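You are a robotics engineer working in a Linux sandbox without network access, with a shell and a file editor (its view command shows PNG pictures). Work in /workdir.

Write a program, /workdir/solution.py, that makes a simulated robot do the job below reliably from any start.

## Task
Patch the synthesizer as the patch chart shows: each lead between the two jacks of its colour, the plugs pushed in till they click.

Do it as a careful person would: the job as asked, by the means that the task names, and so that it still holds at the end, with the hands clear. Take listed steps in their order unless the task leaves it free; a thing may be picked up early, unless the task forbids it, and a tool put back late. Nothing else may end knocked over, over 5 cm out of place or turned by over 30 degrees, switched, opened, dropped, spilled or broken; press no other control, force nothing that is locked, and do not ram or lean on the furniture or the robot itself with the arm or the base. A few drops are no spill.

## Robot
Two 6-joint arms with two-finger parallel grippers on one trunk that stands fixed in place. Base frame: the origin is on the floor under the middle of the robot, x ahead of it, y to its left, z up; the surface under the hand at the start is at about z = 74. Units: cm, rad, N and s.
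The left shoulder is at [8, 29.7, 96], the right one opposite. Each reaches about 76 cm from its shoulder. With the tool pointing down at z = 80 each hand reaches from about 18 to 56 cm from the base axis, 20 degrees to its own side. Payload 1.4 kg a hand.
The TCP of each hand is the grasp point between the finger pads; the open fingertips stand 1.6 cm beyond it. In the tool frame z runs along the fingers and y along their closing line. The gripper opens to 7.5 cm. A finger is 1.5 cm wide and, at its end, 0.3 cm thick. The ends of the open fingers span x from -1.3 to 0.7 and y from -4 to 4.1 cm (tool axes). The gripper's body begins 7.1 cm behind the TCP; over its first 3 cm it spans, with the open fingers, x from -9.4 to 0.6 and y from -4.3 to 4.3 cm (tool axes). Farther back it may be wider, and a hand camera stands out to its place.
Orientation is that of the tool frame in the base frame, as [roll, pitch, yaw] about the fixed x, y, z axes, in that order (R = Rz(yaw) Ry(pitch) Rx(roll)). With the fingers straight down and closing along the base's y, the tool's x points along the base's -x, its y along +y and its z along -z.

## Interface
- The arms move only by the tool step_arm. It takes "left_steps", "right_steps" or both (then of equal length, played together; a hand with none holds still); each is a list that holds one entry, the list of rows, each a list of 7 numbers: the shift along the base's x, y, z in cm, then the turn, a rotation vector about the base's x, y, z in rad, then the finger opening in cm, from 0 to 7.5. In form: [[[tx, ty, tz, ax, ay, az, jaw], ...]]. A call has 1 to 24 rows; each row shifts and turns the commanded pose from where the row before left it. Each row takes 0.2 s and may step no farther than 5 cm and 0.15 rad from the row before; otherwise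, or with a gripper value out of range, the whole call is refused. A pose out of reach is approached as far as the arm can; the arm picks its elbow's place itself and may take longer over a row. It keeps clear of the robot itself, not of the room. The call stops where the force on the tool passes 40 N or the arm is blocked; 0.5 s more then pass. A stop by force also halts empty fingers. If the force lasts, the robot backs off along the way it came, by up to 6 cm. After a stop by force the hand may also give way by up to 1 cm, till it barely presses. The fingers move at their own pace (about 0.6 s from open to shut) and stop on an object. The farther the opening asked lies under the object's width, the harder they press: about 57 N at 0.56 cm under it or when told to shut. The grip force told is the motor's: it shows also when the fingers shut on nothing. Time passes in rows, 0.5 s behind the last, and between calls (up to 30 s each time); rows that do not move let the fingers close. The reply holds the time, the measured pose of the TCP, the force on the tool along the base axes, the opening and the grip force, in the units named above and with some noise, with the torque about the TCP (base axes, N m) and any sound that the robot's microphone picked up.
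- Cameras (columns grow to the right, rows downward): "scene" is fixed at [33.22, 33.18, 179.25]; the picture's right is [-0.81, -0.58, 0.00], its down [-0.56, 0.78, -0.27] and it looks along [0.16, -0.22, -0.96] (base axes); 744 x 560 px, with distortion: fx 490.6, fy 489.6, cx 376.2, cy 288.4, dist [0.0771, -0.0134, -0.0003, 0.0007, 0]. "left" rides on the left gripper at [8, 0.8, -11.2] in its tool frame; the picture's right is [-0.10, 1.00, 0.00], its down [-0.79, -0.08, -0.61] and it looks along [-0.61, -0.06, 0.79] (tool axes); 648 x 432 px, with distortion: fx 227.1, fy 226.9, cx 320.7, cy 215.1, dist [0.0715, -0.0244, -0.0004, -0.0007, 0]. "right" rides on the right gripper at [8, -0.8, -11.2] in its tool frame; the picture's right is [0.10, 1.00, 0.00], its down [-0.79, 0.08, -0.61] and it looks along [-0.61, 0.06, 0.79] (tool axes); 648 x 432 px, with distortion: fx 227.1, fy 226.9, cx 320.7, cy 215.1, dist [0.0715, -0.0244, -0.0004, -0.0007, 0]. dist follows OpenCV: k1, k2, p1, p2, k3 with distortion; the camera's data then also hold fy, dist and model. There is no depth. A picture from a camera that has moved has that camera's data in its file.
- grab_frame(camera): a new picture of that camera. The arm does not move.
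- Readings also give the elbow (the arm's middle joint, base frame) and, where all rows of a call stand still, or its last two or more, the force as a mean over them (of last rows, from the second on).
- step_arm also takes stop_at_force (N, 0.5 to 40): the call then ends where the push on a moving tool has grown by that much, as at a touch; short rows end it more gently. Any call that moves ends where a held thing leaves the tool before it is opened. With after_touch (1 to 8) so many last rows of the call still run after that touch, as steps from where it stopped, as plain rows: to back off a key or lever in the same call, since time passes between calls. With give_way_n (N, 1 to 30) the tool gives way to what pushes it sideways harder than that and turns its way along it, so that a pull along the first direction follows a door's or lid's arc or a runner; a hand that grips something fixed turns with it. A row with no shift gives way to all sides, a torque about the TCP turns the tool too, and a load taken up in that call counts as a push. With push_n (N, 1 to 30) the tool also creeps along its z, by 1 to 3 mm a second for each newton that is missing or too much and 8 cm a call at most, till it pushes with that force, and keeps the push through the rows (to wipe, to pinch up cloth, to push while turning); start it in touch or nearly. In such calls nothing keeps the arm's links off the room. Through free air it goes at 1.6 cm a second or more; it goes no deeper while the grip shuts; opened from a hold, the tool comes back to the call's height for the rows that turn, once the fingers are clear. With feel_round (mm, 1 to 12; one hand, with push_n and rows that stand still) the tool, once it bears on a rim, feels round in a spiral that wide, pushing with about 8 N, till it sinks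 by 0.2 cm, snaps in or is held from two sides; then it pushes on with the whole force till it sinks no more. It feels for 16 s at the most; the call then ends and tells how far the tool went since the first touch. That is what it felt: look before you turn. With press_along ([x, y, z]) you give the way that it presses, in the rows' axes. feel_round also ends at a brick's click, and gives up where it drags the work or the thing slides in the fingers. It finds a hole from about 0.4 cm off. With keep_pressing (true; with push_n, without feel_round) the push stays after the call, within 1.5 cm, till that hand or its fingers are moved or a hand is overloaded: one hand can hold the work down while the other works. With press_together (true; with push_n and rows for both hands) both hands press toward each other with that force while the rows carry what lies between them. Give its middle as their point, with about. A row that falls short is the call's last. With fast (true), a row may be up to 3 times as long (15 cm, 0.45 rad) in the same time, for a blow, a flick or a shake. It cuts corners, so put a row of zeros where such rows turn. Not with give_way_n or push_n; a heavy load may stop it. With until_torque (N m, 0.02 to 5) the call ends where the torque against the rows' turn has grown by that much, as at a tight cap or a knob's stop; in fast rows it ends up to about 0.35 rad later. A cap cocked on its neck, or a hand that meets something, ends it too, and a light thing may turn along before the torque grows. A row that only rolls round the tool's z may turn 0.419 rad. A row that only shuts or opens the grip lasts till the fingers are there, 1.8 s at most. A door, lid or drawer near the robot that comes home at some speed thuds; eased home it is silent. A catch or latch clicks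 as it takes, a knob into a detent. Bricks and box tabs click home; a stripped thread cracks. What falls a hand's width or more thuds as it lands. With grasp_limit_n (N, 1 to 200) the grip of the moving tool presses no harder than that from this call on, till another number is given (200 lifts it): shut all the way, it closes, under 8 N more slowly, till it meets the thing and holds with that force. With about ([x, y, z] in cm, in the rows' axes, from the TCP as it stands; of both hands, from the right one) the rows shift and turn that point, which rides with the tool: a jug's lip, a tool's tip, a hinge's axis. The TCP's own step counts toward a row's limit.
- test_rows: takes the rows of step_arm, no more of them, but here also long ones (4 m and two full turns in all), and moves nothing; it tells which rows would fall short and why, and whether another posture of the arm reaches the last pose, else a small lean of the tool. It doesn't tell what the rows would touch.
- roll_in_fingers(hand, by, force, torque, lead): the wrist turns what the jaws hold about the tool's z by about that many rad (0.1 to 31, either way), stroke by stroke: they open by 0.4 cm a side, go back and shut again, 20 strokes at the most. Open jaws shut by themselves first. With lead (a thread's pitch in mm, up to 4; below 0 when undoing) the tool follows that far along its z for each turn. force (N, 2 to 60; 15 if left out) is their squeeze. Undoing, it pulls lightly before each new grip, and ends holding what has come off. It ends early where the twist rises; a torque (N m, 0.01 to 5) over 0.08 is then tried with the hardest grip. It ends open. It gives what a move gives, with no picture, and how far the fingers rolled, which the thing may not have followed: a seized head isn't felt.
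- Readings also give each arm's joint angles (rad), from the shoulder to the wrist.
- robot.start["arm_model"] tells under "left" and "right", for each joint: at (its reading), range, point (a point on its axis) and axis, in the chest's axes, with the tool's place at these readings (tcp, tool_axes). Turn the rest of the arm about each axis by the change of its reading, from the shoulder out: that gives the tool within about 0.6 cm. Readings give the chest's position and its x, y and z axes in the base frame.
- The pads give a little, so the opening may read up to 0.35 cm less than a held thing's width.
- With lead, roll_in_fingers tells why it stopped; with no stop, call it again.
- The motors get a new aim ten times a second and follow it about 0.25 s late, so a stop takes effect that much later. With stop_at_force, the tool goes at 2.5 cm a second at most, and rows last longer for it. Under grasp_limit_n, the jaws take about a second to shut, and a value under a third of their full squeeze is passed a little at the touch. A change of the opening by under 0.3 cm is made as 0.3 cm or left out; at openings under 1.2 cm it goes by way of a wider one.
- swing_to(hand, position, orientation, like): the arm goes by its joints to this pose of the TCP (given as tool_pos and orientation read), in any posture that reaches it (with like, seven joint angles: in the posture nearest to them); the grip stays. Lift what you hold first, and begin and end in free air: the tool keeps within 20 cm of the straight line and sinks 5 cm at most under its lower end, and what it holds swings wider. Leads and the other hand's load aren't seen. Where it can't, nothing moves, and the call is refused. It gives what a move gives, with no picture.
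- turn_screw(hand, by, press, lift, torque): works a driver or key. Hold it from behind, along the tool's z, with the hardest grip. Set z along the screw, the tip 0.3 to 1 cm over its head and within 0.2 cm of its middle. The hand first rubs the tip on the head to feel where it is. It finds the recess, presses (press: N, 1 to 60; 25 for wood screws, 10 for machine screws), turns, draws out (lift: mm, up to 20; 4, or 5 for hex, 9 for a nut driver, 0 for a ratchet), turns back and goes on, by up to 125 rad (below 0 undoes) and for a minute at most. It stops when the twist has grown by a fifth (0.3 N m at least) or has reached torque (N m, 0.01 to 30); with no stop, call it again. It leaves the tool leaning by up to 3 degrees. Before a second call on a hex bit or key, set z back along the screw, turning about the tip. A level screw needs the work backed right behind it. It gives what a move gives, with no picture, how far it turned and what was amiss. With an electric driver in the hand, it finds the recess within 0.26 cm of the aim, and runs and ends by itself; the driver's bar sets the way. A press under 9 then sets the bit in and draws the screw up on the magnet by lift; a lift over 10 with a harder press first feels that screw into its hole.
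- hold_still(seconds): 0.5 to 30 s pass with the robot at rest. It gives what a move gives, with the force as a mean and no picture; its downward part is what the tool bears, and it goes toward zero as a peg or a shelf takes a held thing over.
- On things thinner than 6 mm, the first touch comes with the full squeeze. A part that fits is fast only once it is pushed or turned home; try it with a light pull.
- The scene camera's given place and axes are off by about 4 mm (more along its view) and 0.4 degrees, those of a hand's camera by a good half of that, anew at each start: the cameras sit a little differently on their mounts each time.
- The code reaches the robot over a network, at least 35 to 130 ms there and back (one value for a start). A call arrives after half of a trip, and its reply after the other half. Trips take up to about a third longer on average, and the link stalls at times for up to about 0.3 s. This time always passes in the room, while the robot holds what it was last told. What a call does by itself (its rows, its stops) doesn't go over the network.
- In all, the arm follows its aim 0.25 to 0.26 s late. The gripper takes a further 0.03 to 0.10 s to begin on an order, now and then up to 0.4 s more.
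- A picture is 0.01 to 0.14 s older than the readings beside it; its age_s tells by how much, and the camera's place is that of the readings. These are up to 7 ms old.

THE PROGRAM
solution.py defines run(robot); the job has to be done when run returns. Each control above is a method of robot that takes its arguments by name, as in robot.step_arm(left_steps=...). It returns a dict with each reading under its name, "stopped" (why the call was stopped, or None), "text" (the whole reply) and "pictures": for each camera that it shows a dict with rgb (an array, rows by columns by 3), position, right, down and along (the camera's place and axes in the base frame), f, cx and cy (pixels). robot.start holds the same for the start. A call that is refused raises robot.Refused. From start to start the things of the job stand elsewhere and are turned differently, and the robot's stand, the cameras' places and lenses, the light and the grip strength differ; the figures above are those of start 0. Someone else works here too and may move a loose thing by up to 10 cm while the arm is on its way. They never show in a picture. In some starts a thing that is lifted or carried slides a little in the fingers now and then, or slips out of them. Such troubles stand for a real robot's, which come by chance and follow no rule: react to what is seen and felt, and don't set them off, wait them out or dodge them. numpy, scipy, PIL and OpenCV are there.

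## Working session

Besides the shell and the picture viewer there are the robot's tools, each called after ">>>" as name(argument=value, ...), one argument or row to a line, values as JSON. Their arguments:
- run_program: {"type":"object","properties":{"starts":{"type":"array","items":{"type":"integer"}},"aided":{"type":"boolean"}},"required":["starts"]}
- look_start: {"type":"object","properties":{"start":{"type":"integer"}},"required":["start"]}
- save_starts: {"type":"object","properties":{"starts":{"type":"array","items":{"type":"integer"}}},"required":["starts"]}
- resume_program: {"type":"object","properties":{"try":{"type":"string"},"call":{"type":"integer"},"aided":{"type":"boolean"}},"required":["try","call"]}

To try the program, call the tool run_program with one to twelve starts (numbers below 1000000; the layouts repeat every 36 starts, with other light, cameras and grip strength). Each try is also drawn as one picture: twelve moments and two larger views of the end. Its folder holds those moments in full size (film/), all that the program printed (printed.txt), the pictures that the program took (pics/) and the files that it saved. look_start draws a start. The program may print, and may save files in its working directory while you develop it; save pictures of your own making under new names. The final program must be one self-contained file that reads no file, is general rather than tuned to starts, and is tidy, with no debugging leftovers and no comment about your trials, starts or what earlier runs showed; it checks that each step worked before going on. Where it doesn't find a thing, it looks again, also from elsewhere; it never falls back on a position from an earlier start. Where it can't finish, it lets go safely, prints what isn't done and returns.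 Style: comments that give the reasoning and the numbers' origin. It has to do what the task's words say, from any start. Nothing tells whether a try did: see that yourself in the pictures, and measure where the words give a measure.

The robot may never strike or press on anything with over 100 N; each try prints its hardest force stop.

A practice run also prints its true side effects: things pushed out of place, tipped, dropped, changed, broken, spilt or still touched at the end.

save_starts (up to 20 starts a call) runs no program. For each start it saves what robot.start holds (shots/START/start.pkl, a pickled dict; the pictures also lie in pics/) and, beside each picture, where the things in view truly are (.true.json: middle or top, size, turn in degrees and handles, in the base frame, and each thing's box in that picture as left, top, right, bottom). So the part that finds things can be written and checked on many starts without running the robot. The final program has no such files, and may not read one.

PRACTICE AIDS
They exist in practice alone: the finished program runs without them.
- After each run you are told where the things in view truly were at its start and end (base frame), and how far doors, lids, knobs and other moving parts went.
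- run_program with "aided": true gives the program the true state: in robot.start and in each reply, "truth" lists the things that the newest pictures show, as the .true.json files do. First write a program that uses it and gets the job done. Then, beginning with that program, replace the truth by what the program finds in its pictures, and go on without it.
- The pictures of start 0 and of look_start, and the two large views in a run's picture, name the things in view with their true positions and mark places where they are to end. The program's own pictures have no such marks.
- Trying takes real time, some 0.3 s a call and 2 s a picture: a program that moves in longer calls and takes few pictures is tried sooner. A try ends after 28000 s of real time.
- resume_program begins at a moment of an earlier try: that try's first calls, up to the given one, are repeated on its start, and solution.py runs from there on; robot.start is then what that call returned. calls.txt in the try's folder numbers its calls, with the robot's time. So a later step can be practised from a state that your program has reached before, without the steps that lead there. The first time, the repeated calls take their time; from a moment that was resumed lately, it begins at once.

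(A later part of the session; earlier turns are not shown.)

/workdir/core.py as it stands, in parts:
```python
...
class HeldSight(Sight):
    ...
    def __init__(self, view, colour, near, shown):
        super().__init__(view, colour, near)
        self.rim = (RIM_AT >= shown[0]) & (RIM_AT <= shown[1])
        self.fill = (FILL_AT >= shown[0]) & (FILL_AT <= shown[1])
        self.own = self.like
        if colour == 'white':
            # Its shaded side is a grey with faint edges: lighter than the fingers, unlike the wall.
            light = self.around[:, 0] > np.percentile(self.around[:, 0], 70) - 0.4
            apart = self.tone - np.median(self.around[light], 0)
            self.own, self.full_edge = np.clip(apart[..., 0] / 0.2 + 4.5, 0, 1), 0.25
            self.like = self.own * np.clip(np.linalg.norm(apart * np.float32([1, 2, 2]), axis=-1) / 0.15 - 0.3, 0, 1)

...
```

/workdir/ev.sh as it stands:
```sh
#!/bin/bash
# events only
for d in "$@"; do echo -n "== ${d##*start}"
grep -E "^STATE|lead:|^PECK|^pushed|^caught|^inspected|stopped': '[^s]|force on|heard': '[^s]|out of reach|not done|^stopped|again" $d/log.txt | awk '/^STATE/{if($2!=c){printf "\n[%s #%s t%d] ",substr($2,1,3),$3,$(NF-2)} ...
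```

>>> run_program(
  starts=[36,37,38,39,40,42,43,44,45,46,47,48],
)

```text
start 36: the program ran to its end; ended at 166 s after 92 calls; force stops 0; side effects: none; picture: runs/030_start36/film.png
truly, at the start (base frame, cm): red patch lead middle [48.6, -35.2, 74.3]; red plug middle [45.8, -26.0, 74.7], turned -27.0 degrees; red plug middle [50.0, -25.7, 74.7], turned -56.0 degrees; yellow patch lead middle [42.4, 32.2, 74.3]; yellow plug middle [38.0, 23.0, 74.7], turned -39.0 degrees; yellow plug middle [42.0, 22.0, 74.7], turned -95.0 degrees; green patch lead middle [67.8, -30.3, 74.3]; green plug middle [63.2, -21.2, 74.7], turned -14.0 degrees; green plug middle [67.3, -20.1, 74.7], turned -57.0 degrees; blue patch lead middle [27.7, 27.2, 74.3]; blue plug middle [26.3, 17.2, 74.7], turned -74.0 degrees; blue plug middle [30.5, 17.5, 74.7], turned -17.0 degrees; pink patch lead middle [39.9, -32.0, 74.3]; pink plug middle [37.7, -22.1, 74.7], turned -26.0 degrees; pink plug middle [41.9, -22.1, 74.7], turned -30.0 degrees; purple patch lead middle [48.9, 34.4, 74.3]
truly, at the end (base frame, cm): red patch lead middle [48.6, -35.2, 74.3]; red plug middle [45.8, -26.0, 74.7], turned -27.0 degrees; red plug middle [50.0, -25.7, 74.7], turned -56.0 degrees; yellow patch lead middle [42.4, 32.2, 74.3]; yellow plug middle [38.0, 23.0, 74.7], turned -39.0 degrees; yellow plug middle [42.0, 22.0, 74.7], turned -95.0 degrees; green patch lead middle [67.8, -30.3, 74.3]; green plug middle [63.2, -21.2, 74.7], turned -14.0 degrees; green plug middle [67.3, -20.1, 74.7], turned -57.0 degrees; blue patch lead middle [27.7, 27.2, 74.3]; blue plug middle [26.3, 17.2, 74.7], turned -74.0 degrees; blue plug middle [30.5, 17.5, 74.7], turned -17.0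 degrees; pink patch lead middle [39.9, -32.0, 74.3]; pink plug middle [37.7, -22.1, 74.7], turned -26.0 degrees; pink plug middle [41.9, -22.1, 74.7], turned -30.0 degrees; purple patch lead middle [48.9, 34.4, 74.3]
gave up the sightings of the synthesizer disagree
done 165.9 431 0 0

start 37: the program ran to its end; ended at 1385 s after 922 calls; force stops 0; side effects: none; picture: runs/030_start37/film.png
truly, at the start (base frame, cm): red patch lead middle [43.4, -50.8, 74.4]; red plug middle [42.9, -41.2, 74.7], turned -57.0 degrees; red plug middle [47.1, -41.1, 74.7], turned -19.0 degrees; yellow patch lead middle [34.8, 15.8, 74.3]; yellow plug middle [32.2, 5.9, 74.7], turned 2.0 degrees; yellow plug middle [36.5, 5.9, 74.7], turned -171.0 degrees; green patch lead middle [55.6, -51.0, 74.3]; green plug middle [52.6, -41.3, 74.7], turned -24.0 degrees; green plug middle [56.8, -40.9, 74.7], turned -67.0 degrees; blue patch lead middle [31.5, 3.6, 74.3]; blue plug middle [25.4, -4.5, 74.7], turned -82.0 degrees; blue plug middle [29.1, -6.3, 74.7], turned -46.0 degrees; pink patch lead middle [36.9, -50.6, 74.3]; pink plug middle [33.3, -41.1, 74.7], turned -17.0 degrees; pink plug middle [37.4, -40.5, 74.7], turned -18.0 degrees; purple patch lead middle [46.5, 16.5, 74.3]
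truly, at the end (base frame, cm): red patch lead middle [39.8, -10.4, 82.5]; red plug middle [37.9, -10.2, 79.8], turned -131.0 degrees; red plug middle [46.0, -6.0, 79.8], turned -35.0 degrees; yellow patch lead middle [42.3, -14.5, 83.9]; yellow plug middle [45.8, -19.1, 79.8], turned -85.0 degrees; yellow plug middle [42.0, -5.9, 79.8], turned -101.0 degrees; green patch lead middle [34.0, -10.0, 84.5]; green plug middle [38.0, -5.8, 79.8], turned -177.0 degrees; green plug middle [37.9, -14.6, 79.8], turned 4.0 degrees; blue patch lead middle [40.2, -18.2, 83.5]; blue plug middle [41.7, -23.5, 79.8], turned -41.0 degrees; blue plug middle [41.9, -10.3, 79.8], turned -133.0 degrees; pink patch lead middle [43.1, -16.0, 84.3]; pink plug middle [45.9, -10.4, 79.8], turned -34.0 degrees; pink plug middle [45.8, -14.7, 79.8], turned 144.0 degrees; purple patch lead middle [41.8, -17.5, 84.1]
done 1385.3 4828 16 15

start 38: the program ran to its end; ended at 1298 s after 807 calls; force stops 0; side effects: none; picture: runs/030_start38/film.png
truly, at the start (base frame, cm): red patch lead middle [47.5, -32.6, 74.3]; red plug middle [45.0, -22.8, 74.7], turned -121.0 degrees; red plug middle [49.2, -22.6, 74.7], turned -22.0 degrees; yellow patch lead middle [38.9, 29.7, 74.3]; yellow plug middle [37.0, 19.7, 74.7], turned -23.0 degrees; yellow plug middle [41.2, 19.8, 74.7], turned -79.0 degrees; green patch lead middle [55.4, -31.0, 74.3]; green plug middle [53.0, -21.1, 74.7], turned -28.0 degrees; green plug middle [57.2, -20.9, 74.7], turned -71.0 degrees; blue patch lead middle [28.4, 32.6, 74.3]; blue plug middle [26.3, 22.7, 74.7], turned -78.0 degrees; blue plug middle [30.5, 22.7, 74.7], turned -21.0 degrees; pink patch lead middle [37.2, -32.0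, 74.3]; pink plug middle [36.7, -21.9, 74.7], turned -38.0 degrees; pink plug middle [40.9, -22.6, 74.7], turned -33.0 degrees; purple patch lead middle [48.6, 31.5, 74.3]
truly, at the end (base frame, cm): red patch lead middle [41.5, 4.2, 82.2]; red plug middle [37.2, 5.3, 79.8], turned -173.0 degrees; red plug middle [45.2, 9.9, 79.8], turned 37.0 degrees; yellow patch lead middle [41.7, 4.3, 82.4]; yellow plug middle [41.1, 9.8, 79.8], turned 6.0 degrees; yellow plug middle [45.4, -3.3, 79.8], turned 155.0 degrees; green patch lead middle [34.6, 3.6, 82.4]; green plug middle [37.3, 0.9, 79.8], turned -174.0 degrees; green plug middle [37.2, 9.7, 79.8], turned 40.0 degrees; blue patch lead middle [41.6, 0.5, 83.0]; blue plug middle [41.5, -7.8, 79.8], turned -129.0 degrees; blue plug middle [41.2, 5.4, 79.8], turned -18.0 degrees; pink patch lead middle [37.2, -32.0, 74.3]; pink plug middle [36.7, -21.9, 74.7], turned -48.0 degrees; pink plug middle [40.8, -22.6, 74.7], turned -38.0 degrees; purple patch lead middle [43.4, -0.3, 83.7]
done 1298.4 4063 14 13

start 39: the program ran to its end; ended at 1554 s after 1058 calls; force stops 0; side effects: none; picture: runs/030_start39/film.png
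truly, at the start (base frame, cm): red patch lead middle [50.2, -32.4, 74.4]; red plug middle [47.8, -22.3, 74.7], turned -175.0 degrees; red plug middle [51.6, -22.6, 74.7], turned 177.0 degrees; yellow patch lead middle [40.3, 33.7, 74.3]; yellow plug middle [38.9, 23.6, 74.7], turned -21.0 degrees; yellow plug middle [43.1, 23.9, 74.7], turned -76.0 degrees; green patch lead middle [55.4, -32.4, 74.6]; green plug middle [56.3, -22.5, 74.7], turned 164.0 degrees; green plug middle [60.3, -23.2, 74.7], turned 164.0 degrees; blue patch lead middle [33.4, 27.5, 74.3]; blue plug middle [31.0, 17.6, 74.7], turned -80.0 degrees; blue plug middle [35.2, 17.5, 74.7], turned -23.0 degrees; pink patch lead middle [40.9, -32.4, 74.3]; pink plug middle [38.4, -22.5, 74.7], turned -28.0 degrees; pink plug middle [42.6, -22.4, 74.7], turned -23.0 degrees; purple patch lead middle [50.4, 34.9, 74.3]
truly, at the end (base frame, cm): red patch lead middle [43.2, 10.6, 85.6]; red plug middle [42.1, 4.7, 79.8], turned 151.0 degrees; red plug middle [49.6, 9.8, 79.8], turned -82.0 degrees; yellow patch lead middle [47.3, 4.7, 82.5]; yellow plug middle [50.9, -3.3, 79.8], turned -127.0 degrees; yellow plug middle [45.6, 9.4, 79.8], turned -5.0 degrees; green patch lead middle [39.7, 2.5, 81.9]; green plug middle [41.7, 9.0, 79.8], turned -62.0 degrees; green plug middle [42.5, 0.3, 79.8], turned -156.0 degrees; blue patch lead middle [44.6, 0.0, 83.4]; blue plug middle [46.1, 5.0, 79.8], turned -1.0 degrees; blue plug middle [47.4, -8.1, 79.8], turned 159.0 degrees; pink patch lead middle [46.9, 0.7, 84.4]; pink plug middle [50.1, 5.4, 79.8], turned -45.0 degrees; pink plug middle [50.5, 1.1, 79.8], turned -176.0 degrees; purple patch lead middle [47.9, -6.7, 83.3]
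done 1554.3 5768 16 16

start 40: the program ran to its end; ended at 1437 s after 983 calls; force stops 0; side effects: patch purple plug b is still touched; picture: runs/030_start40/film.png
truly, at the start (base frame, cm): red patch lead middle [48.6, -41.9, 75.1]; red plug middle [48.2, -32.0, 74.7], turned 9.0 degrees; red plug middle [51.9, -33.1, 74.7], turned -24.0 degrees; yellow patch lead middle [41.2, 27.3, 74.3]; yellow plug middle [38.3, 17.6, 74.7], turned -30.0 degrees; yellow plug middle [42.5, 17.2, 74.7], turned -85.0 degrees; green patch lead middle [66.1, -29.5, 74.3]; green plug middle [62.3, -20.1, 74.7], turned -19.0 degrees; green plug middle [66.4, -19.3, 74.7], turned -62.0 degrees; blue patch lead middle [30.0, 24.1, 74.3]; blue plug middle [29.1, 14.0, 74.7], turned -72.0 degrees; blue plug middle [33.3, 14.5, 74.7], turned -15.0 degrees; pink patch lead middle [40.8, -38.2, 74.3]; pink plug middle [37.6, -28.5, 74.7], turned -114.0 degrees; pink plug middle [41.8, -28.2, 74.7], turned -16.0 degrees; purple patch lead middle [50.5, 27.2, 74.3]
truly, at the end (base frame, cm): red patch lead middle [41.8, 0.6, 82.3]; red plug middle [47.5, 5.9, 79.8], turned 89.0 degrees; yellow patch lead middle [44.2, 0.9, 83.8]; yellow plug middle [43.5, 5.5, 79.8], turned 9.0 degrees; green patch lead middle [37.6, -1.1, 82.4]; green plug middle [39.5, 5.2, 79.8], turned 32.0 degrees; blue patch lead middle [45.2, -2.8, 82.8]; blue plug middle [43.9, 1.1, 79.9], turned -15.0 degrees; blue plug middle [45.0, -12.0, 79.8], turned -13.0 degrees; pink patch lead middle [40.8, -38.2, 74.3]; pink plug middle [37.6, -28.5, 74.7], turned -94.0 degrees; pink plug middle [41.8, -28.2, 74.7], turned -16.0 degrees; purple patch lead middle [45.9, -9.5, 133.4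]; purple plug middle [45.8, -10.1, 118.2], turned -66.0 degrees; purple plug middle [43.6, -16.0, 143.4], turned 15.0 degrees; orange patch lead middle [38.7, -14.6, 79.8]
gave up troubles
done 1436.2 5318 10 10

start 42: the program ran to its end; ended at 1378 s after 950 calls; force stops 0; side effects: none; picture: runs/030_start42/film.png
truly, at the start (base frame, cm): red patch lead middle [49.0, -34.6, 74.3]; red plug middle [46.6, -25.2, 74.7], turned -16.0 degrees; red plug middle [50.8, -24.8, 74.7], turned -14.0 degrees; yellow patch lead middle [39.7, 35.4, 74.3]; yellow plug middle [38.5, 25.3, 74.7], turned -23.0 degrees; yellow plug middle [42.7, 25.7, 74.7], turned -67.0 degrees; green patch lead middle [56.2, -33.1, 74.3]; green plug middle [55.5, -23.0, 74.7], turned -35.0 degrees; green plug middle [59.7, -23.5, 74.7], turned -79.0 degrees; blue patch lead middle [31.2, 34.5, 74.3]; blue plug middle [29.5, 24.5, 74.7], turned -77.0 degrees; blue plug middle [33.7, 24.6, 74.7], turned -20.0 degrees; pink patch lead middle [39.1, -36.1, 74.3]; pink plug middle [36.5, -26.6, 74.7], turned -22.0 degrees; pink plug middle [40.6, -26.7, 74.7], turned -140.0 degrees; purple patch lead middle [49.2, 32.0, 74.3]
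truly, at the end (base frame, cm): red patch lead middle [44.4, 4.0, 82.7]; red plug middle [47.9, 10.2, 79.8], turned -5.0 degrees; red plug middle [39.8, 6.0, 79.8], turned 151.0 degrees; yellow patch lead middle [45.1, 5.9, 82.1]; yellow plug middle [47.7, -3.0, 79.8], turned -141.0 degrees; yellow plug middle [43.9, 10.3, 79.9], turned 7.0 degrees; green patch lead middle [36.9, 3.9, 84.2]; green plug middle [39.8, 1.6, 79.8], turned -162.0 degrees; green plug middle [39.9, 10.4, 79.8], turned 34.0 degrees; blue patch lead middle [42.4, 1.3, 84.0]; blue plug middle [43.8, 5.9, 79.8], turned -7.0 degrees; blue plug middle [43.6, -7.3, 79.8], turned 135.0 degrees; pink patch lead middle [44.9, 3.5, 84.7]; pink plug middle [47.8, 1.5, 79.8], turned -163.0 degrees; pink plug middle [47.8, 5.9, 79.8], turned 17.0 degrees; purple patch lead middle [46.2, 0.3, 82.5]
done 1377.6 4889 16 15

start 43: the program ran to its end; ended at 1401 s after 913 calls; force stops 0; side effects: none; picture: runs/030_start43/film.png
truly, at the start (base frame, cm): red patch lead middle [44.1, -35.7, 74.3]; red plug middle [41.5, -27.0, 74.7], turned -13.0 degrees; red plug middle [45.6, -26.3, 74.7], turned -9.0 degrees; yellow patch lead middle [31.7, 29.6, 74.3]; yellow plug middle [32.0, 19.4, 74.7], turned -10.0 degrees; yellow plug middle [36.1, 20.4, 74.7], turned -76.0 degrees; green patch lead middle [58.7, -24.2, 74.3]; green plug middle [57.9, -14.0, 74.7], turned -36.0 degrees; green plug middle [62.0, -14.5, 74.7], turned -79.0 degrees; blue patch lead middle [36.4, 40.7, 74.3]; blue plug middle [34.7, 30.8, 74.7], turned -159.0 degrees; blue plug middle [38.8, 30.9, 74.7], turned -4.0 degrees; pink patch lead middle [33.9, -34.1, 74.3]; pink plug middle [32.7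, -24.0, 74.7], turned -35.0 degrees; pink plug middle [36.9, -24.4, 74.7], turned -30.0 degrees; purple patch lead middle [46.9, 28.6, 74.3]
truly, at the end (base frame, cm): red patch lead middle [36.5, 4.8, 82.0]; red plug middle [34.3, 4.8, 80.0], turned -104.0 degrees; red plug middle [42.4, 9.1, 79.8], turned -25.0 degrees; yellow patch lead middle [39.4, 4.3, 82.1]; yellow plug middle [42.2, -4.2, 79.8], turned -108.0 degrees; yellow plug middle [38.4, 9.1, 79.8], turned -30.0 degrees; green patch lead middle [33.0, 2.4, 82.2]; green plug middle [34.4, 9.2, 79.8], turned -77.0 degrees; green plug middle [34.3, 0.4, 79.8], turned -134.0 degrees; blue patch lead middle [39.1, -0.4, 82.3]; blue plug middle [38.1, -8.5, 79.8], turned -155.0 degrees; blue plug middle [38.3, 4.8, 79.8], turned -23.0 degrees; pink patch lead middle [39.6, 0.5, 82.6]; pink plug middle [42.2, 0.3, 79.8], turned -157.0 degrees; pink plug middle [42.3, 4.7, 79.8], turned 27.0 degrees; purple patch lead middle [41.3, -1.2, 82.8]
truly, parts that move: synthesizer decay knob turns from 0 (shut) to 270 (open) degrees: 135 at the start, 135 to 135 on the way, 135 at the end; synthesizer volume knob turns from 0 (shut) to 270 (open) degrees: 135 at the start, 135 to 135 on the way, 135 at the end; flat card box left front ear turns from 90 (shut) to 0 (open) degrees: 0 at the start, 0 to 0 on the way, 0 at the end; synthesizer cutoff knob turns from 0 (shut) to 270 (open) degrees: 135 at the start, 135 to 135 on the way, 135 at the end; flat card box left side turns from 90 (shut) to 0 (open) degrees: 0 at the start, 0 to 0 on the way, 0 at the end; flat card box left back ear turns from 90 (shut) to 0 (open) degrees: 0 at the start, 0 to 0 on the way, 0 at the end; flat card box left lid wing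 turns from 90 (shut) to 0 (open) degrees: 0 at the start, 0 to 0 on the way, 0 at the end; synthesizer rate knob turns from 0 (shut) to 270 (open) degrees: 135 at the start, 135 to 135 on the way, 135 at the end
done 1401.2 4934 16 15

start 44: the program ran to its end; ended at 1239 s after 838 calls; force stops 0; side effects: none; picture: runs/030_start44/film.png
truly, at the start (base frame, cm): red patch lead middle [47.8, -37.8, 74.3]; red plug middle [47.0, -27.6, 74.7], turned -129.0 degrees; red plug middle [51.2, -28.2, 74.7], turned -33.0 degrees; yellow patch lead middle [38.7, 29.1, 74.3]; yellow plug middle [38.3, 18.9, 74.7], turned -15.0 degrees; yellow plug middle [42.4, 19.7, 74.7], turned -71.0 degrees; green patch lead middle [60.6, -37.4, 74.3]; green plug middle [59.1, -27.4, 74.7], turned -32.0 degrees; green plug middle [63.3, -27.6, 74.7], turned -75.0 degrees; blue patch lead middle [30.0, 29.6, 74.3]; blue plug middle [26.7, 20.0, 74.7], turned -85.0 degrees; blue plug middle [30.9, 19.5, 74.7], turned -28.0 degrees; pink patch lead middle [41.7, -38.4, 74.3]; pink plug middle [37.8, -29.0, 74.7], turned -17.0 degrees; pink plug middle [42.0, -28.2, 74.7], turned -20.0 degrees; purple patch lead middle [48.1, 30.3, 74.3]
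truly, at the end (base frame, cm): red patch lead middle [43.9, -0.3, 82.7]; red plug middle [49.0, 5.6, 79.8], turned -47.0 degrees; red plug middle [42.1, -0.4, 79.8], turned -164.0 degrees; yellow patch lead middle [47.3, 0.4, 82.2]; yellow plug middle [51.7, -7.4, 79.8], turned -100.0 degrees; yellow plug middle [45.1, 4.8, 79.8], turned -34.0 degrees; green patch lead middle [39.6, -2.4, 83.0]; green plug middle [43.0, -4.7, 79.8], turned -177.0 degrees; green plug middle [41.2, 3.9, 79.8], turned 22.0 degrees; blue patch lead middle [47.7, -7.7, 81.9]; blue plug middle [48.7, -12.5, 79.8], turned -62.0 degrees; blue plug middle [46.0, 0.4, 79.8], turned -120.0 degrees; pink patch lead middle [48.1, -4.4, 82.7]; pink plug middle [49.9, 1.3, 79.8], turned -27.0 degrees; pink plug middle [50.8, -3.1, 79.8], turned -179.0 degrees; purple patch lead middle [46.5, -10.4, 86.2]
done 1239.0 4304 16 16

start 45: the program ran to its end; ended at 1259 s after 846 calls; force stops 0; side effects: none; picture: runs/030_start45/film.png
truly, at the start (base frame, cm): red patch lead middle [43.8, -29.4, 74.3]; red plug middle [41.1, -19.8, 74.7], turned -14.0 degrees; red plug middle [45.3, -19.4, 74.7], turned -12.0 degrees; yellow patch lead middle [33.0, 39.3, 74.7]; yellow plug middle [31.2, 29.7, 74.8], turned 0.0 degrees; yellow plug middle [35.1, 29.7, 74.7], turned 16.0 degrees; green patch lead middle [50.9, -25.7, 74.3]; green plug middle [48.7, -15.8, 74.7], turned -27.0 degrees; green plug middle [52.9, -15.8, 74.7], turned -72.0 degrees; blue patch lead middle [22.1, 31.8, 74.3]; blue plug middle [22.7, 21.7, 74.7], turned -63.0 degrees; blue plug middle [26.7, 22.8, 74.7], turned -7.0 degrees; pink patch lead middle [36.2, -27.4, 74.3]; pink plug middle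 [32.3, -18.0, 74.7], turned -25.0 degrees; pink plug middle [36.4, -17.2, 74.7], turned -15.0 degrees; purple patch lead middle [44.3, 36.6, 74.3]
truly, at the end (base frame, cm): red patch lead middle [37.3, 18.1, 85.8]; red plug middle [35.7, 12.7, 79.8], turned 139.0 degrees; red plug middle [43.9, 16.7, 79.8], turned -74.0 degrees; yellow patch lead middle [40.1, 10.4, 82.5]; yellow plug middle [43.3, 3.5, 79.8], turned -18.0 degrees; yellow plug middle [39.9, 16.9, 79.8], turned -178.0 degrees; green patch lead middle [36.5, 9.6, 82.3]; green plug middle [35.9, 17.1, 79.8], turned -27.0 degrees; green plug middle [35.5, 8.3, 79.8], turned -143.0 degrees; blue patch lead middle [38.2, 7.3, 82.9]; blue plug middle [39.0, -0.7, 79.8], turned -103.0 degrees; blue plug middle [39.7, 12.5, 79.8], turned -29.0 degrees; pink patch lead middle [41.7, 6.1, 83.1]; pink plug middle [43.7, 12.3, 79.8], turned -19.0 degrees; pink plug middle [43.5, 7.9, 79.8], turned -167.0 degrees; purple patch lead middle [42.0, 6.3, 83.0]
done 1259.2 4442 16 16

start 46: the program ran to its end; ended at 923 s after 593 calls; force stops 0; side effects: patch blue plug b is still touched; patch blue lead is still touched; patch blue plug a does not stay where it was left; picture: runs/030_start46/film.png
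truly, at the start (base frame, cm): red patch lead middle [43.4, -45.1, 74.3]; red plug middle [40.7, -35.6, 74.7], turned -36.0 degrees; red plug middle [44.9, -35.6, 74.7], turned -85.0 degrees; yellow patch lead middle [34.2, 23.5, 74.3]; yellow plug middle [31.7, 13.6, 74.7], turned -27.0 degrees; yellow plug middle [35.9, 13.4, 74.7], turned -83.0 degrees; green patch lead middle [52.3, -47.4, 74.3]; green plug middle [50.2, -37.4, 74.7], turned -30.0 degrees; green plug middle [54.4, -37.4, 74.7], turned -72.0 degrees; blue patch lead middle [25.9, 21.2, 74.3]; blue plug middle [24.0, 11.2, 74.7], turned -77.0 degrees; blue plug middle [28.2, 11.3, 74.7], turned -20.0 degrees; pink patch lead middle [24.5, -32.4, 74.3]; pink plug middle [24.6, -22.2, 74.7], turned -61.0 degrees; pink plug middle [28.7, -23.2, 74.7], turned -47.0 degrees; purple patch lead middle [42.3, 19.6, 74.3]
truly, at the end (base frame, cm): red patch lead middle [41.2, -4.5, 82.2]; red plug middle [46.9, -0.1, 79.8], turned 72.0 degrees; red plug middle [39.0, -4.6, 79.8], turned 172.0 degrees; yellow patch lead middle [34.2, 23.5, 74.3]; yellow plug middle [31.7, 13.6, 74.7], turned -27.0 degrees; green patch lead middle [35.9, -6.5, 84.7]; green plug middle [39.1, -9.0, 79.8], turned -159.0 degrees; green plug middle [38.9, -0.2, 79.8], turned 34.0 degrees; blue patch lead middle [44.2, -7.6, 132.1]; blue plug middle [45.2, -9.3, 117.4], turned -71.0 degrees; blue plug middle [48.9, -8.7, 143.6], turned -57.0 degrees; pink patch lead middle [24.5, -32.4, 74.3]; pink plug middle [24.6, -22.2, 74.7], turned -61.0 degrees; pink plug middle [28.7, -23.2, 74.7], turned -47.0 degrees; orange patch lead middle [38.9, -18.0, 82.6]; orange plug middle [43.1, -13.4, 79.8], turned 49.0 degrees
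truly, parts that move: synthesizer volume knob turns from 0 (shut) to 270 (open) degrees: 135 at the start, 135 to 135 on the way, 135 at the end; flat card box left front ear turns from 90 (shut) to 0 (open) degrees: 0 at the start, 0 to 0 on the way, 0 at the end; flat card box left side turns from 90 (shut) to 0 (open) degrees: 0 at the start, 0 to 0 on the way, 0 at the end; synthesizer cutoff knob turns from 0 (shut) to 270 (open) degrees: 135 at the start, 135 to 135 on the way, 135 at the end; synthesizer decay knob turns from 0 (shut) to 270 (open) degrees: 135 at the start, 135 to 135 on the way, 135 at the end; flat card box left back ear turns from 90 (shut) to 0 (open) degrees: 0 at the start, 0 to 0 on the way, 0 at the end
gave up troubles
done 922.7 3304 6 6

start 47: the program ran to its end; ended at 1363 s after 1010 calls; force stops 0; side effects: none; picture: runs/030_start47/film.png
truly, at the start (base frame, cm): red patch lead middle [46.4, -26.3, 74.3]; red plug middle [45.1, -16.2, 74.7], turned -128.0 degrees; red plug middle [49.3, -16.6, 74.7], turned -28.0 degrees; yellow patch lead middle [40.3, 36.5, 74.3]; yellow plug middle [38.1, 26.4, 74.7], turned -88.0 degrees; yellow plug middle [42.3, 26.7, 74.7], turned -19.0 degrees; green patch lead middle [54.7, -26.3, 74.3]; green plug middle [53.6, -16.2, 74.7], turned -35.0 degrees; green plug middle [57.8, -16.6, 74.7], turned -78.0 degrees; blue patch lead middle [32.3, 29.1, 74.3]; blue plug middle [28.5, 19.8, 74.7], turned -89.0 degrees; blue plug middle [32.6, 19.0, 74.7], turned -32.0 degrees; pink patch lead middle [35.4, -15.6, 74.3]; pink plug middle [28.6, -8.0, 74.7], turned 2.0 degrees; pink plug middle [32.2, -5.9, 74.7], turned 6.0 degrees; purple patch lead middle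 [47.4, 40.1, 74.3]
truly, at the end (base frame, cm): red patch lead middle [41.6, 18.0, 85.7]; red plug middle [40.3, 12.2, 79.8], turned 90.0 degrees; red plug middle [48.2, 16.8, 79.8], turned -26.0 degrees; yellow patch lead middle [45.5, 10.9, 82.2]; yellow plug middle [44.2, 16.7, 79.9], turned 4.0 degrees; yellow plug middle [48.6, 3.6, 79.8], turned 158.0 degrees; green patch lead middle [37.7, 10.6, 81.4]; green plug middle [40.4, 7.8, 79.8], turned -145.0 degrees; green plug middle [40.2, 16.6, 79.8], turned 22.0 degrees; blue patch lead middle [44.6, 7.5, 82.7]; blue plug middle [44.7, -0.9, 79.8], turned -134.0 degrees; blue plug middle [44.3, 12.3, 79.8], turned -20.0 degrees; pink patch lead middle [45.9, 9.8, 85.7]; pink plug middle [48.3, 12.4, 79.8], turned -130.0 degrees; pink plug middle [48.4, 8.0, 79.9], turned -45.0 degrees; purple patch lead middle [46.3, 6.5, 82.9]
done 1362.9 4968 16 15

start 48: the program ran to its end; ended at 1645 s after 1173 calls; force stops 0; side effects: patch pink plug a is still touched; patch pink plug b is still touched; patch pink lead is still touched; picture: runs/030_start48/film.png
truly, at the start (base frame, cm): red patch lead middle [52.9, -46.3, 74.3]; red plug middle [52.0, -36.5, 74.7], turned -35.0 degrees; red plug middle [56.2, -36.5, 74.7], turned -28.0 degrees; yellow patch lead middle [44.2, 23.1, 74.3]; yellow plug middle [42.5, 13.0, 74.7], turned -22.0 degrees; yellow plug middle [46.7, 13.2, 74.7], turned -78.0 degrees; green patch lead middle [66.3, -43.4, 74.3]; green plug middle [63.4, -33.7, 74.7], turned -24.0 degrees; green plug middle [67.5, -33.3, 74.7], turned -67.0 degrees; blue patch lead middle [37.1, 23.7, 74.3]; blue plug middle [34.4, 14.0, 74.7], turned -82.0 degrees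; blue plug middle [38.5, 13.7, 74.7], turned -25.0 degrees; pink patch lead middle [43.0, -42.7, 74.3]; pink plug middle [41.6, -32.6, 74.7], turned -34.0 degrees; pink plug middle [45.8, -32.9, 74.7], turned -29.0 degrees; purple patch lead middle [51.3, 25.9, 74.3]
truly, at the end (base frame, cm): red patch lead middle [48.5, -6.8, 82.6]; red plug middle [51.8, -0.7, 79.8], turned -114.0 degrees; red plug middle [44.0, -5.6, 79.9], turned -132.0 degrees; yellow patch lead middle [52.4, -7.5, 83.7]; yellow plug middle [52.5, -13.9, 79.8], turned -65.0 degrees; yellow plug middle [47.8, -1.0, 79.8], turned -122.0 degrees; green patch lead middle [41.8, -7.8, 81.9]; green plug middle [44.3, -10.0, 79.8], turned -28.0 degrees; green plug middle [43.8, -1.2, 79.8], turned -159.0 degrees; blue patch lead middle [48.3, -13.5, 81.9]; blue plug middle [48.8, -18.5, 79.8], turned -81.0 degrees; blue plug middle [48.0, -5.3, 79.8], turned -120.0 degrees; pink patch lead middle [45.9, -1.1, 94.9]; pink plug middle [52.8, -4.7, 91.4], turned -39.0 degrees; pink plug middle [39.3, 10.5, 92.7], turned -143.0 degrees; purple patch lead middle [47.6, -15.3, 82.9]
gave up time
done 1644.4 6231 14 14
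```

```bash
cd /workdir; sed -i 's/\^STATE|lead:/^STATE|lead:|come out/' ev.sh; ./ev.sh runs/030_start* | sed -E 's/<#[0-9]+ pushed again snap>/A/g; s/ lead: /: /g; s/the fingers //g' | awk '/^==/{printf "\n%s",$0;next}{printf " %s",$0}' | sed -E 's/ +/ /g'; grep -h misfits runs/030_start*/log.txt
```

```text
== 36<#17 out of reach, approached as fa': 'row 3 (row 3: joint 4 at its end (1 > <# the sightings of the synthesizer disagree; looking again> <# the sightings of the synthesizer disagree; looking again> [end #91 t165] 
== 37 [gre #34 t67] S S [ora #118 t200] pS S [red #226 t368] pS pS [blu #329 t525] <#366 blue: missed the pin> ppS ppS [whi #462 t717] pS pS [yel #562 t861] ppS S [pur #663 t1007] pS pppA [pin #781 t1178] ppS ppS [end #899 t1344] <#899 the white plug has come out of AMP IN> 
== 38<# the chart cannot be read; looking again> <# the chart cannot be read; looking again> [gre #159 t350] S ppS [ora #256 t484] S S [red #343 t615] ppS S [blu #441 t751] S S [whi #525 t874] S S [yel #616 t1015] S S [pur #700 t1138] S S [end #785 t1264] <#785 the white plug has come out of AMP IN> 
== 39 [gre #36 t72] ppS S [ora #133 t210] S S [red #218 t341] <#245 red: the plug hangs out of reach> S S [blu #324 t505] S S [whi #410 t635] pS ppS [yel #525 t813] S S [pur #608 t942] pA pA [pin #728 t1126] ppp<#778 pushed again > <#778 pushed again > <#778 pink: the plug does not click into OSC WIDTH> <#821 inspected 1.12 [2.83 0.13 5.5 ] [3.25 0.15 6.05] [ 0.53 -0.01 0.85] [0> S ppppppp<#850 pushed again > <#850 pushed again > <#850 pink: the plug does not click into LFO SINE> <#920 heard': 'pop'}> <#920 inspected 1.12 [2.51 0.09 5. ] [2.43 0.18 5.73] [ 0.55 -0.01 0.83] [0.> pppppppp<#920 pink: the plug does not click into LFO SINE> <#996 inspected 1.11 [2.5 0.12 4.99] [2.41 0.19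 5.05] [ 0.56 -0.01 0.83] [ 0> S [end #1035 t1511] 
== 40 [gre #35 t70] S pA [ora #126 t208] S p<#221 pushed again > <#221 pushed again > <#221 orange: the plug does not click into AMP LEVEL> <#248 inspected 1.11 [ 1.85 -0.02 5.86] [2.28 0.13 6.01] [ 0.43 -0.03 0.9 ] > p<#248 pushed again > <#248 pushed again > <#248 orange: the plug does not click into AMP LEVEL> <#279 inspected 1.1 [2.02 0.06 6.59] [2.69 0.08 7.1 ] [ 0.43 -0.01 0.9 ] [0.> S [red #297 t478] S S [blu #381 t607] S pppppppp<#457 blue: the plug does not click into OSC OUT> <#518 inspected 1.01 [ 2.22 -0.02 4.55] [ 2.4 -0.49 4.32] [0.54 0.06 0.84] [> pppppppp<#518 blue: the plug does not click into OSC OUT> <#584 inspected 1.02 [2.16 0. 4.65] [ 2.17 -0.36 4.46] [0.54 0.05 0.84] [ 0.> ppp<#584 pushed again > <#584 pushed again > <#584 blue: the plug does not click into OSC OUT> <#635 out of reach, approached as fa': 'row 1 (row 1: joint 4 at its end (1 > <#642 heard': 'pop'}> <#643 heard': 'pop, pop'}> pS S <#691 the orange plug has come out of ENV OUT> <#691 the orange plug has come out of AMP LEVEL> [whi #723 t1055] ppppppS pA [yel #860 t1241] S S [pur #945 t1373] <#974 purple: the plug hangs out of reach> [end #980 t1436] 
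== 42<# the sightings of the synthesizer disagree; looking again> [gre #66 t124] S pS [ora #156 t252] S pA [red #253 t396] pA S [blu #351 t548] S S [whi #439 t677] ppppppS pA [yel #579 t854] S S [pur #665 t983] pA S [pin #762 t1123] pppppppA pppA [end #927 t1337] <#927 the white plug has come out of FILTER OUT> 
== 43 [gre #37 t79] <#40 out of reach, approached as f': 'row 1 (row 1: joint 4 at its end (1 i> <#37 green: a move fell short (out of reach)> <#44 out of reach, approached as f': 'row 2 (row 2: joint 4 at its end (1 i> pA S [ora #142 t234] pS S [red #241 t386] S S [blu #334 t541] S p<#408 pushed again > <#408 pushed again > <#408 blue: the plug does not click into OSC OUT> <#434 inspected 1.1 [1.97 0.01 5.95] [2.58 0.11 6.12] [ 0.46 -0. 0.89] [ 0.4> S [whi #451 t717] pS pppppppA [yel #601 t920] S S [pur #691 t1055] S S [pin #780 t1189] pA pA [end #890 t1360] <#890 the white plug has come out of FILTER OUT> 
== 44 [gre #35 t68] S S [ora #121 t193] S pS [red #231 t362] pS S [blu #324 t495] pS S [whi #421 t641] pS S [yel #513 t771] S S [pur #599 t898] pS S [pin #710 t1056] ppS S [end #814 t1197] 
== 45 [gre #34 t68] S S [ora #117 t192] pA S [red #208 t332] S S [blu #310 t486] S S [whi #397 t616] pS pA [yel #504 t771] S S [pur #592 t902] S pA [pin #690 t1046] S ppppppA [end #821 t1216] 
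== 46 [gre #43 t88] pA S [ora #138 t236] <#148 out of reach, approached as fa': 'row 2 (row 2: joint 4 at its end (1 > <#138 orange: a move fell short (out of reach)> S pA [red #272 t460] <#277 out of reach, approached as fa': 'row 6 (row 6: joint 4 at its end (1 > <#313 red: the plug hangs out of reach> ppS pS [blu #391 t635] c0.44 S pp<#468 pushed again > <#468 pushed again > <#468 blue: the plug does not click into OSC OUT> <#503 inspected 1.1 [3.9 0.08 4.74] [ 3.95 -0.06 5.2 ] [ 0.65 -0.02 0.76] [0> pppp<#503 blue: the plug gives way in the fingers> <#548 inspected 0.88 [ 3.53 -0.28 2.34] [ 4.66 -0.11 3.22] [ 0.69 -0.04 0.72> <#548 blue: the plug gives way in the fingers> <#578 heard': 'pop'}> <#578 blue: the hanging plug is not to be seen> [end #590 t922] 
== 47<#32 out of reach, approached as f': 'row 1 (row 1: joint 4 at its end (1 i> [gre #35 t64] ppS pppppppp<#121 green: the plug does not click into LFO SYNC> <#182 inspected 1.01 [2.34 0.12 4.91] [1.7 0.15 4.91] [ 0.53 -0.02 0.85] [ 0> ppS [ora #214 t266] S S [red #300 t394] S S [blu #404 t545] S ppS [whi #503 t679] pA pppppppp<#587 white: the plug does not click into FILTER OUT> <#651 inspected 0.81 [ 2.01 -0.46 3.82] [2.07 0.07 4.08] [ 0.44 -0.06 0.9 ] > pppA [yel #690 t907] S S [pur #779 t1033] S pA [pin #876 t1171] <#880 out of reach, approached as fa': 'row 6 (row 6: joint 4 at its end (1 > <#876 pink: a move fell short (out of reach)> ppS S [end #987 t1327] <#987 the white plug has come out of FILTER OUT> 
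== 48 [gre #35 t68] pS ppS [ora #140 t214] pS S [red #250 t382] ppA ppppS [blu #381 t555] c0.43 ppS pS [whi #491 t707] ppA ppS [yel #610 t871] ppA ppS [pur #733 t1045] ppS pppppppp<#847 purple: the plug does not click into LFO RAMP> <#908 inspected 1.07 [1.45 0.11 4.88] [1.54 0.18 5. ] [ 0.43 -0.02 0.9 ] [ 0> p<#908 pushed again > <#908 pushed again > <#908 purple: the plug does not click into LFO RAMP> <#939 inspected 1.09 [2.07 0.1 5.51] [2.65 0.16 6. ] [ 0.5 -0.03 0.87] [0.46> ppp<#939 pushed again > <#939 pushed again > <#939 purple: the plug does not click into LFO RAMP> <#996 heard': 'pop'}> <#996 purple: the plug hangs out of reach> S S [pin #1056 t1506] pppppppp<#1107 pink: the plug does not click into OSC WIDTH> [end #1170 t1644] misfits [0.2 1.9 1.3 0.8 3.1 0.6 3.3 0.7 0.7 0.2 1.  0.3 0.8] [18, 18, 15, 18, 18, 16, 15, 18, 15, 18, 18, 18, 15]
misfits [0.2 1.9 2.1 0.7 3.5 0.5 4.5 0.9 0.7 0.3 1.2 0.8 0.5] [18, 18, 16, 18, 18, 15, 15, 18, 15, 18, 18, 18, 15]
misfits [0.2 1.8 2.1 0.8 3.8 0.6 4.4 0.9 0.4 0.3 0.9 0.6 0.6] [18, 18, 16, 18, 18, 16, 15, 18, 15, 18, 18, 18, 15]
misfits [0.1 0.5 0.2 0.3 1.2 0.8 1.7 0.4 0.6 0.7 0.5 1.  0.4] [18, 16, 15, 18, 18, 17, 16, 17, 16, 17, 18, 18, 15]
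misfits [0.1 0.9 0.8 0.7 0.8 0.5 1.1 0.5 0.7 0.8 0.8 0.5 0.7] [18, 17, 15, 18, 18, 18, 15, 17, 15, 18, 18, 18, 15]
misfits [0.1 0.9 1.  0.6 1.  0.3 0.8 0.3 0.8 0.5 0.6 0.4 0.8] [18, 17, 15, 18, 18, 18, 15, 17, 15, 18, 18, 18, 15]
misfits [0.1 1.  1.4 1.4 0.8 0.5 1.1 0.3 0.9 0.6 0.6 0.4 1.3] [18, 17, 15, 18, 18, 18, 15, 17, 15, 18, 18, 18, 15]
misfits [0.1 0.6 0.4 0.5 1.1 0.5 0.6 0.7 0.6 0.5 0.8 0.7 0.8] [18, 18, 15, 18, 18, 18, 15, 18, 15, 18, 18, 18, 15]
misfits [0.2 0.4 0.9 0.4 0.9 1.1 0.4 0.3 1.3 0.3 0.4 0.4 0.3] [18, 18, 15, 18, 18, 18, 15, 18, 16, 18, 18, 18, 15]
misfits [0.1 1.6 1.3 1.  0.7 4.  0.7 0.8 0.7 1.2 0.9 0.5] [18, 17, 15, 18, 18, 15, 18, 15, 18, 17, 18, 15]
misfits [0.1 0.6 0.6 1.4 0.6 2.3 0.3 0.7 0.8 0.8 0.9 0.3] [18, 18, 15, 18, 18, 15, 18, 15, 18, 17, 18, 15]
misfits [0.7 0.6 0.6 0.6 1.1 0.4 0.6 0.5 0.8 1.8 0.8 0.6] [17, 15, 18, 18, 18, 15, 18, 15, 18, 18, 18, 15]
misfits [0.2 0.5 0.8 0.9 1.7 0.4 0.3 0.6 1.3 0.4 0.4 0.7 0.9] [18, 18, 14, 18, 18, 17, 15, 18, 17, 17, 16, 15, 15]
misfits [0.2 0.8 1.3 0.5 0.4 0.3 0.7 0.9 0.7 0.6 0.8] [18, 17, 15, 18, 17, 15, 15, 18, 16, 18, 15]
misfits [0.5 0.8 0.9 1.1 0.3 0.3 1.3 0.5 0.4 0.5 0.5] [18, 14, 18, 18, 14, 17, 16, 18, 18, 17, 15]
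misfits [0.2 0.5 0.9 0.9 0.9 0.4 0.4 1.4 1.  0.3 1.5 0.5 1.5] [18, 18, 15, 18, 18, 18, 15, 18, 15, 18, 18, 18, 15]
misfits [0.1 1.  0.6 0.7 1.5 0.8 0.8 0.6 0.8 0.6 0.9 0.6 0.8] [18, 18, 15, 18, 18, 14, 15, 18, 17, 17, 18, 18, 15]
```

```bash
cd /workdir && ls && wc -l src/*.py core.py && cat solution.py dev.py build.sh ed.py
```

```text
__pycache__
build.sh
cal0.pkl
cal1.pkl
cal10.pkl
cal11.pkl
cal17.pkl
cal2.pkl
cal21.pkl
cal3.pkl
cal30.pkl
cal34.pkl
cal4.pkl
cal5.pkl
cal6.pkl
cal7.pkl
cal8.pkl
cal9.pkl
core.py
crop.py
data
dbg.py
dev.py
dry.py
e1.py
e2.py
e3.py
ed.py
ev.sh
hov.py
ins.py
lg.sh
mk_take.py
old
pics
pp.py
runs
seg.sh
sheet.py
shots
show.py
solution.py
src
start0
synths.pkl
t10.py
t11.py
t12.py
t13.py
t14.py
t15.py
t3.py
t6.py
t7.py
t8.py
t9.py
v
x1.py
x2.py
x3.py
x4.py
x5.py
y1.py
y2.py
y3.py
y4.py
y5.py
y6.py
y7.py
y8.py
y9.py
z1.py
z10.py
z11.py
z12.py
z13.py
z2.py
z3.py
z4.py
z5.py
z6.py
z7.py
z8.py
z9.py
zs.py
zz.py
   196 src/a_geom.py
   182 src/b_panel.py
   180 src/c_plug.py
    80 src/d_chart.py
    85 src/d_table.py
   174 src/e_rig.py
   121 src/f_calib.py
   208 src/g_plan.py
   619 src/h_job.py
  1845 core.py
  3690 total
import sys; sys.path.insert(0,'/workdir')
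from dev import *
def run(robot): guarded(robot,whole_job,secs=6000,troubles=5)
import sys,traceback; sys.path.insert(0,'/workdir')
from dbg import *
from core import *
import core
class Stop(Exception): pass
def guarded(robot,body,secs=2500,troubles=6,make=None,check=True):
    k=startno(); robot=Wrap(robot); hook(robot); job=make(robot) if make else Job(Rig(robot)); rig=job.rig
    mark=core.mark
    def guard(job,c):
        mark(job,c)
        if time.time()-T0>secs: raise Stop('time')
        if open('log.txt').read().count(" lead: ")>troubles: raise Stop('troubles')
    core.mark=guard
    try:
        try: body(job,k)
        except (Trouble,Stop) as e: say('gave up',e)
        n=len(job.seated); dump(job,robot,'end')
        if not any(h.hold for h in job.hands):
            if check: job.check_seated(None)
            park(rig); rig.look()
        else:
            rig.look(); [rig.look(h) for h in job.hands]
        say('done',robot.t,round(time.time()-T0),n,len(job.seated))
    except Exception: print(traceback.format_exc()); say('CRASH',traceback.format_exc()[-200:])
def whole_job(job,k):
    job.prepare(); print(job.patch,job.open_leads()); job.patch_all()
#!/bin/bash
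cd /workdir; cat src/[a-z]_*.py > core.py; python3 -m py_compile core.py
def sub(f,a,b,n=1):
    f='/workdir/src/'+f; s=open(f).read(); assert s.count(a)>=1,(f,a); open(f,'w').write(s.replace(a,b) if n==0 else s.replace(a,b,n))
def block(f,start,end,new):
    f='/workdir/src/'+f; s=open(f).read(); i=s.index(start); j=s.index(end,i+len(start)) if end else len(s); open(f,'w').write(s[:i]+new+s[j:])
```

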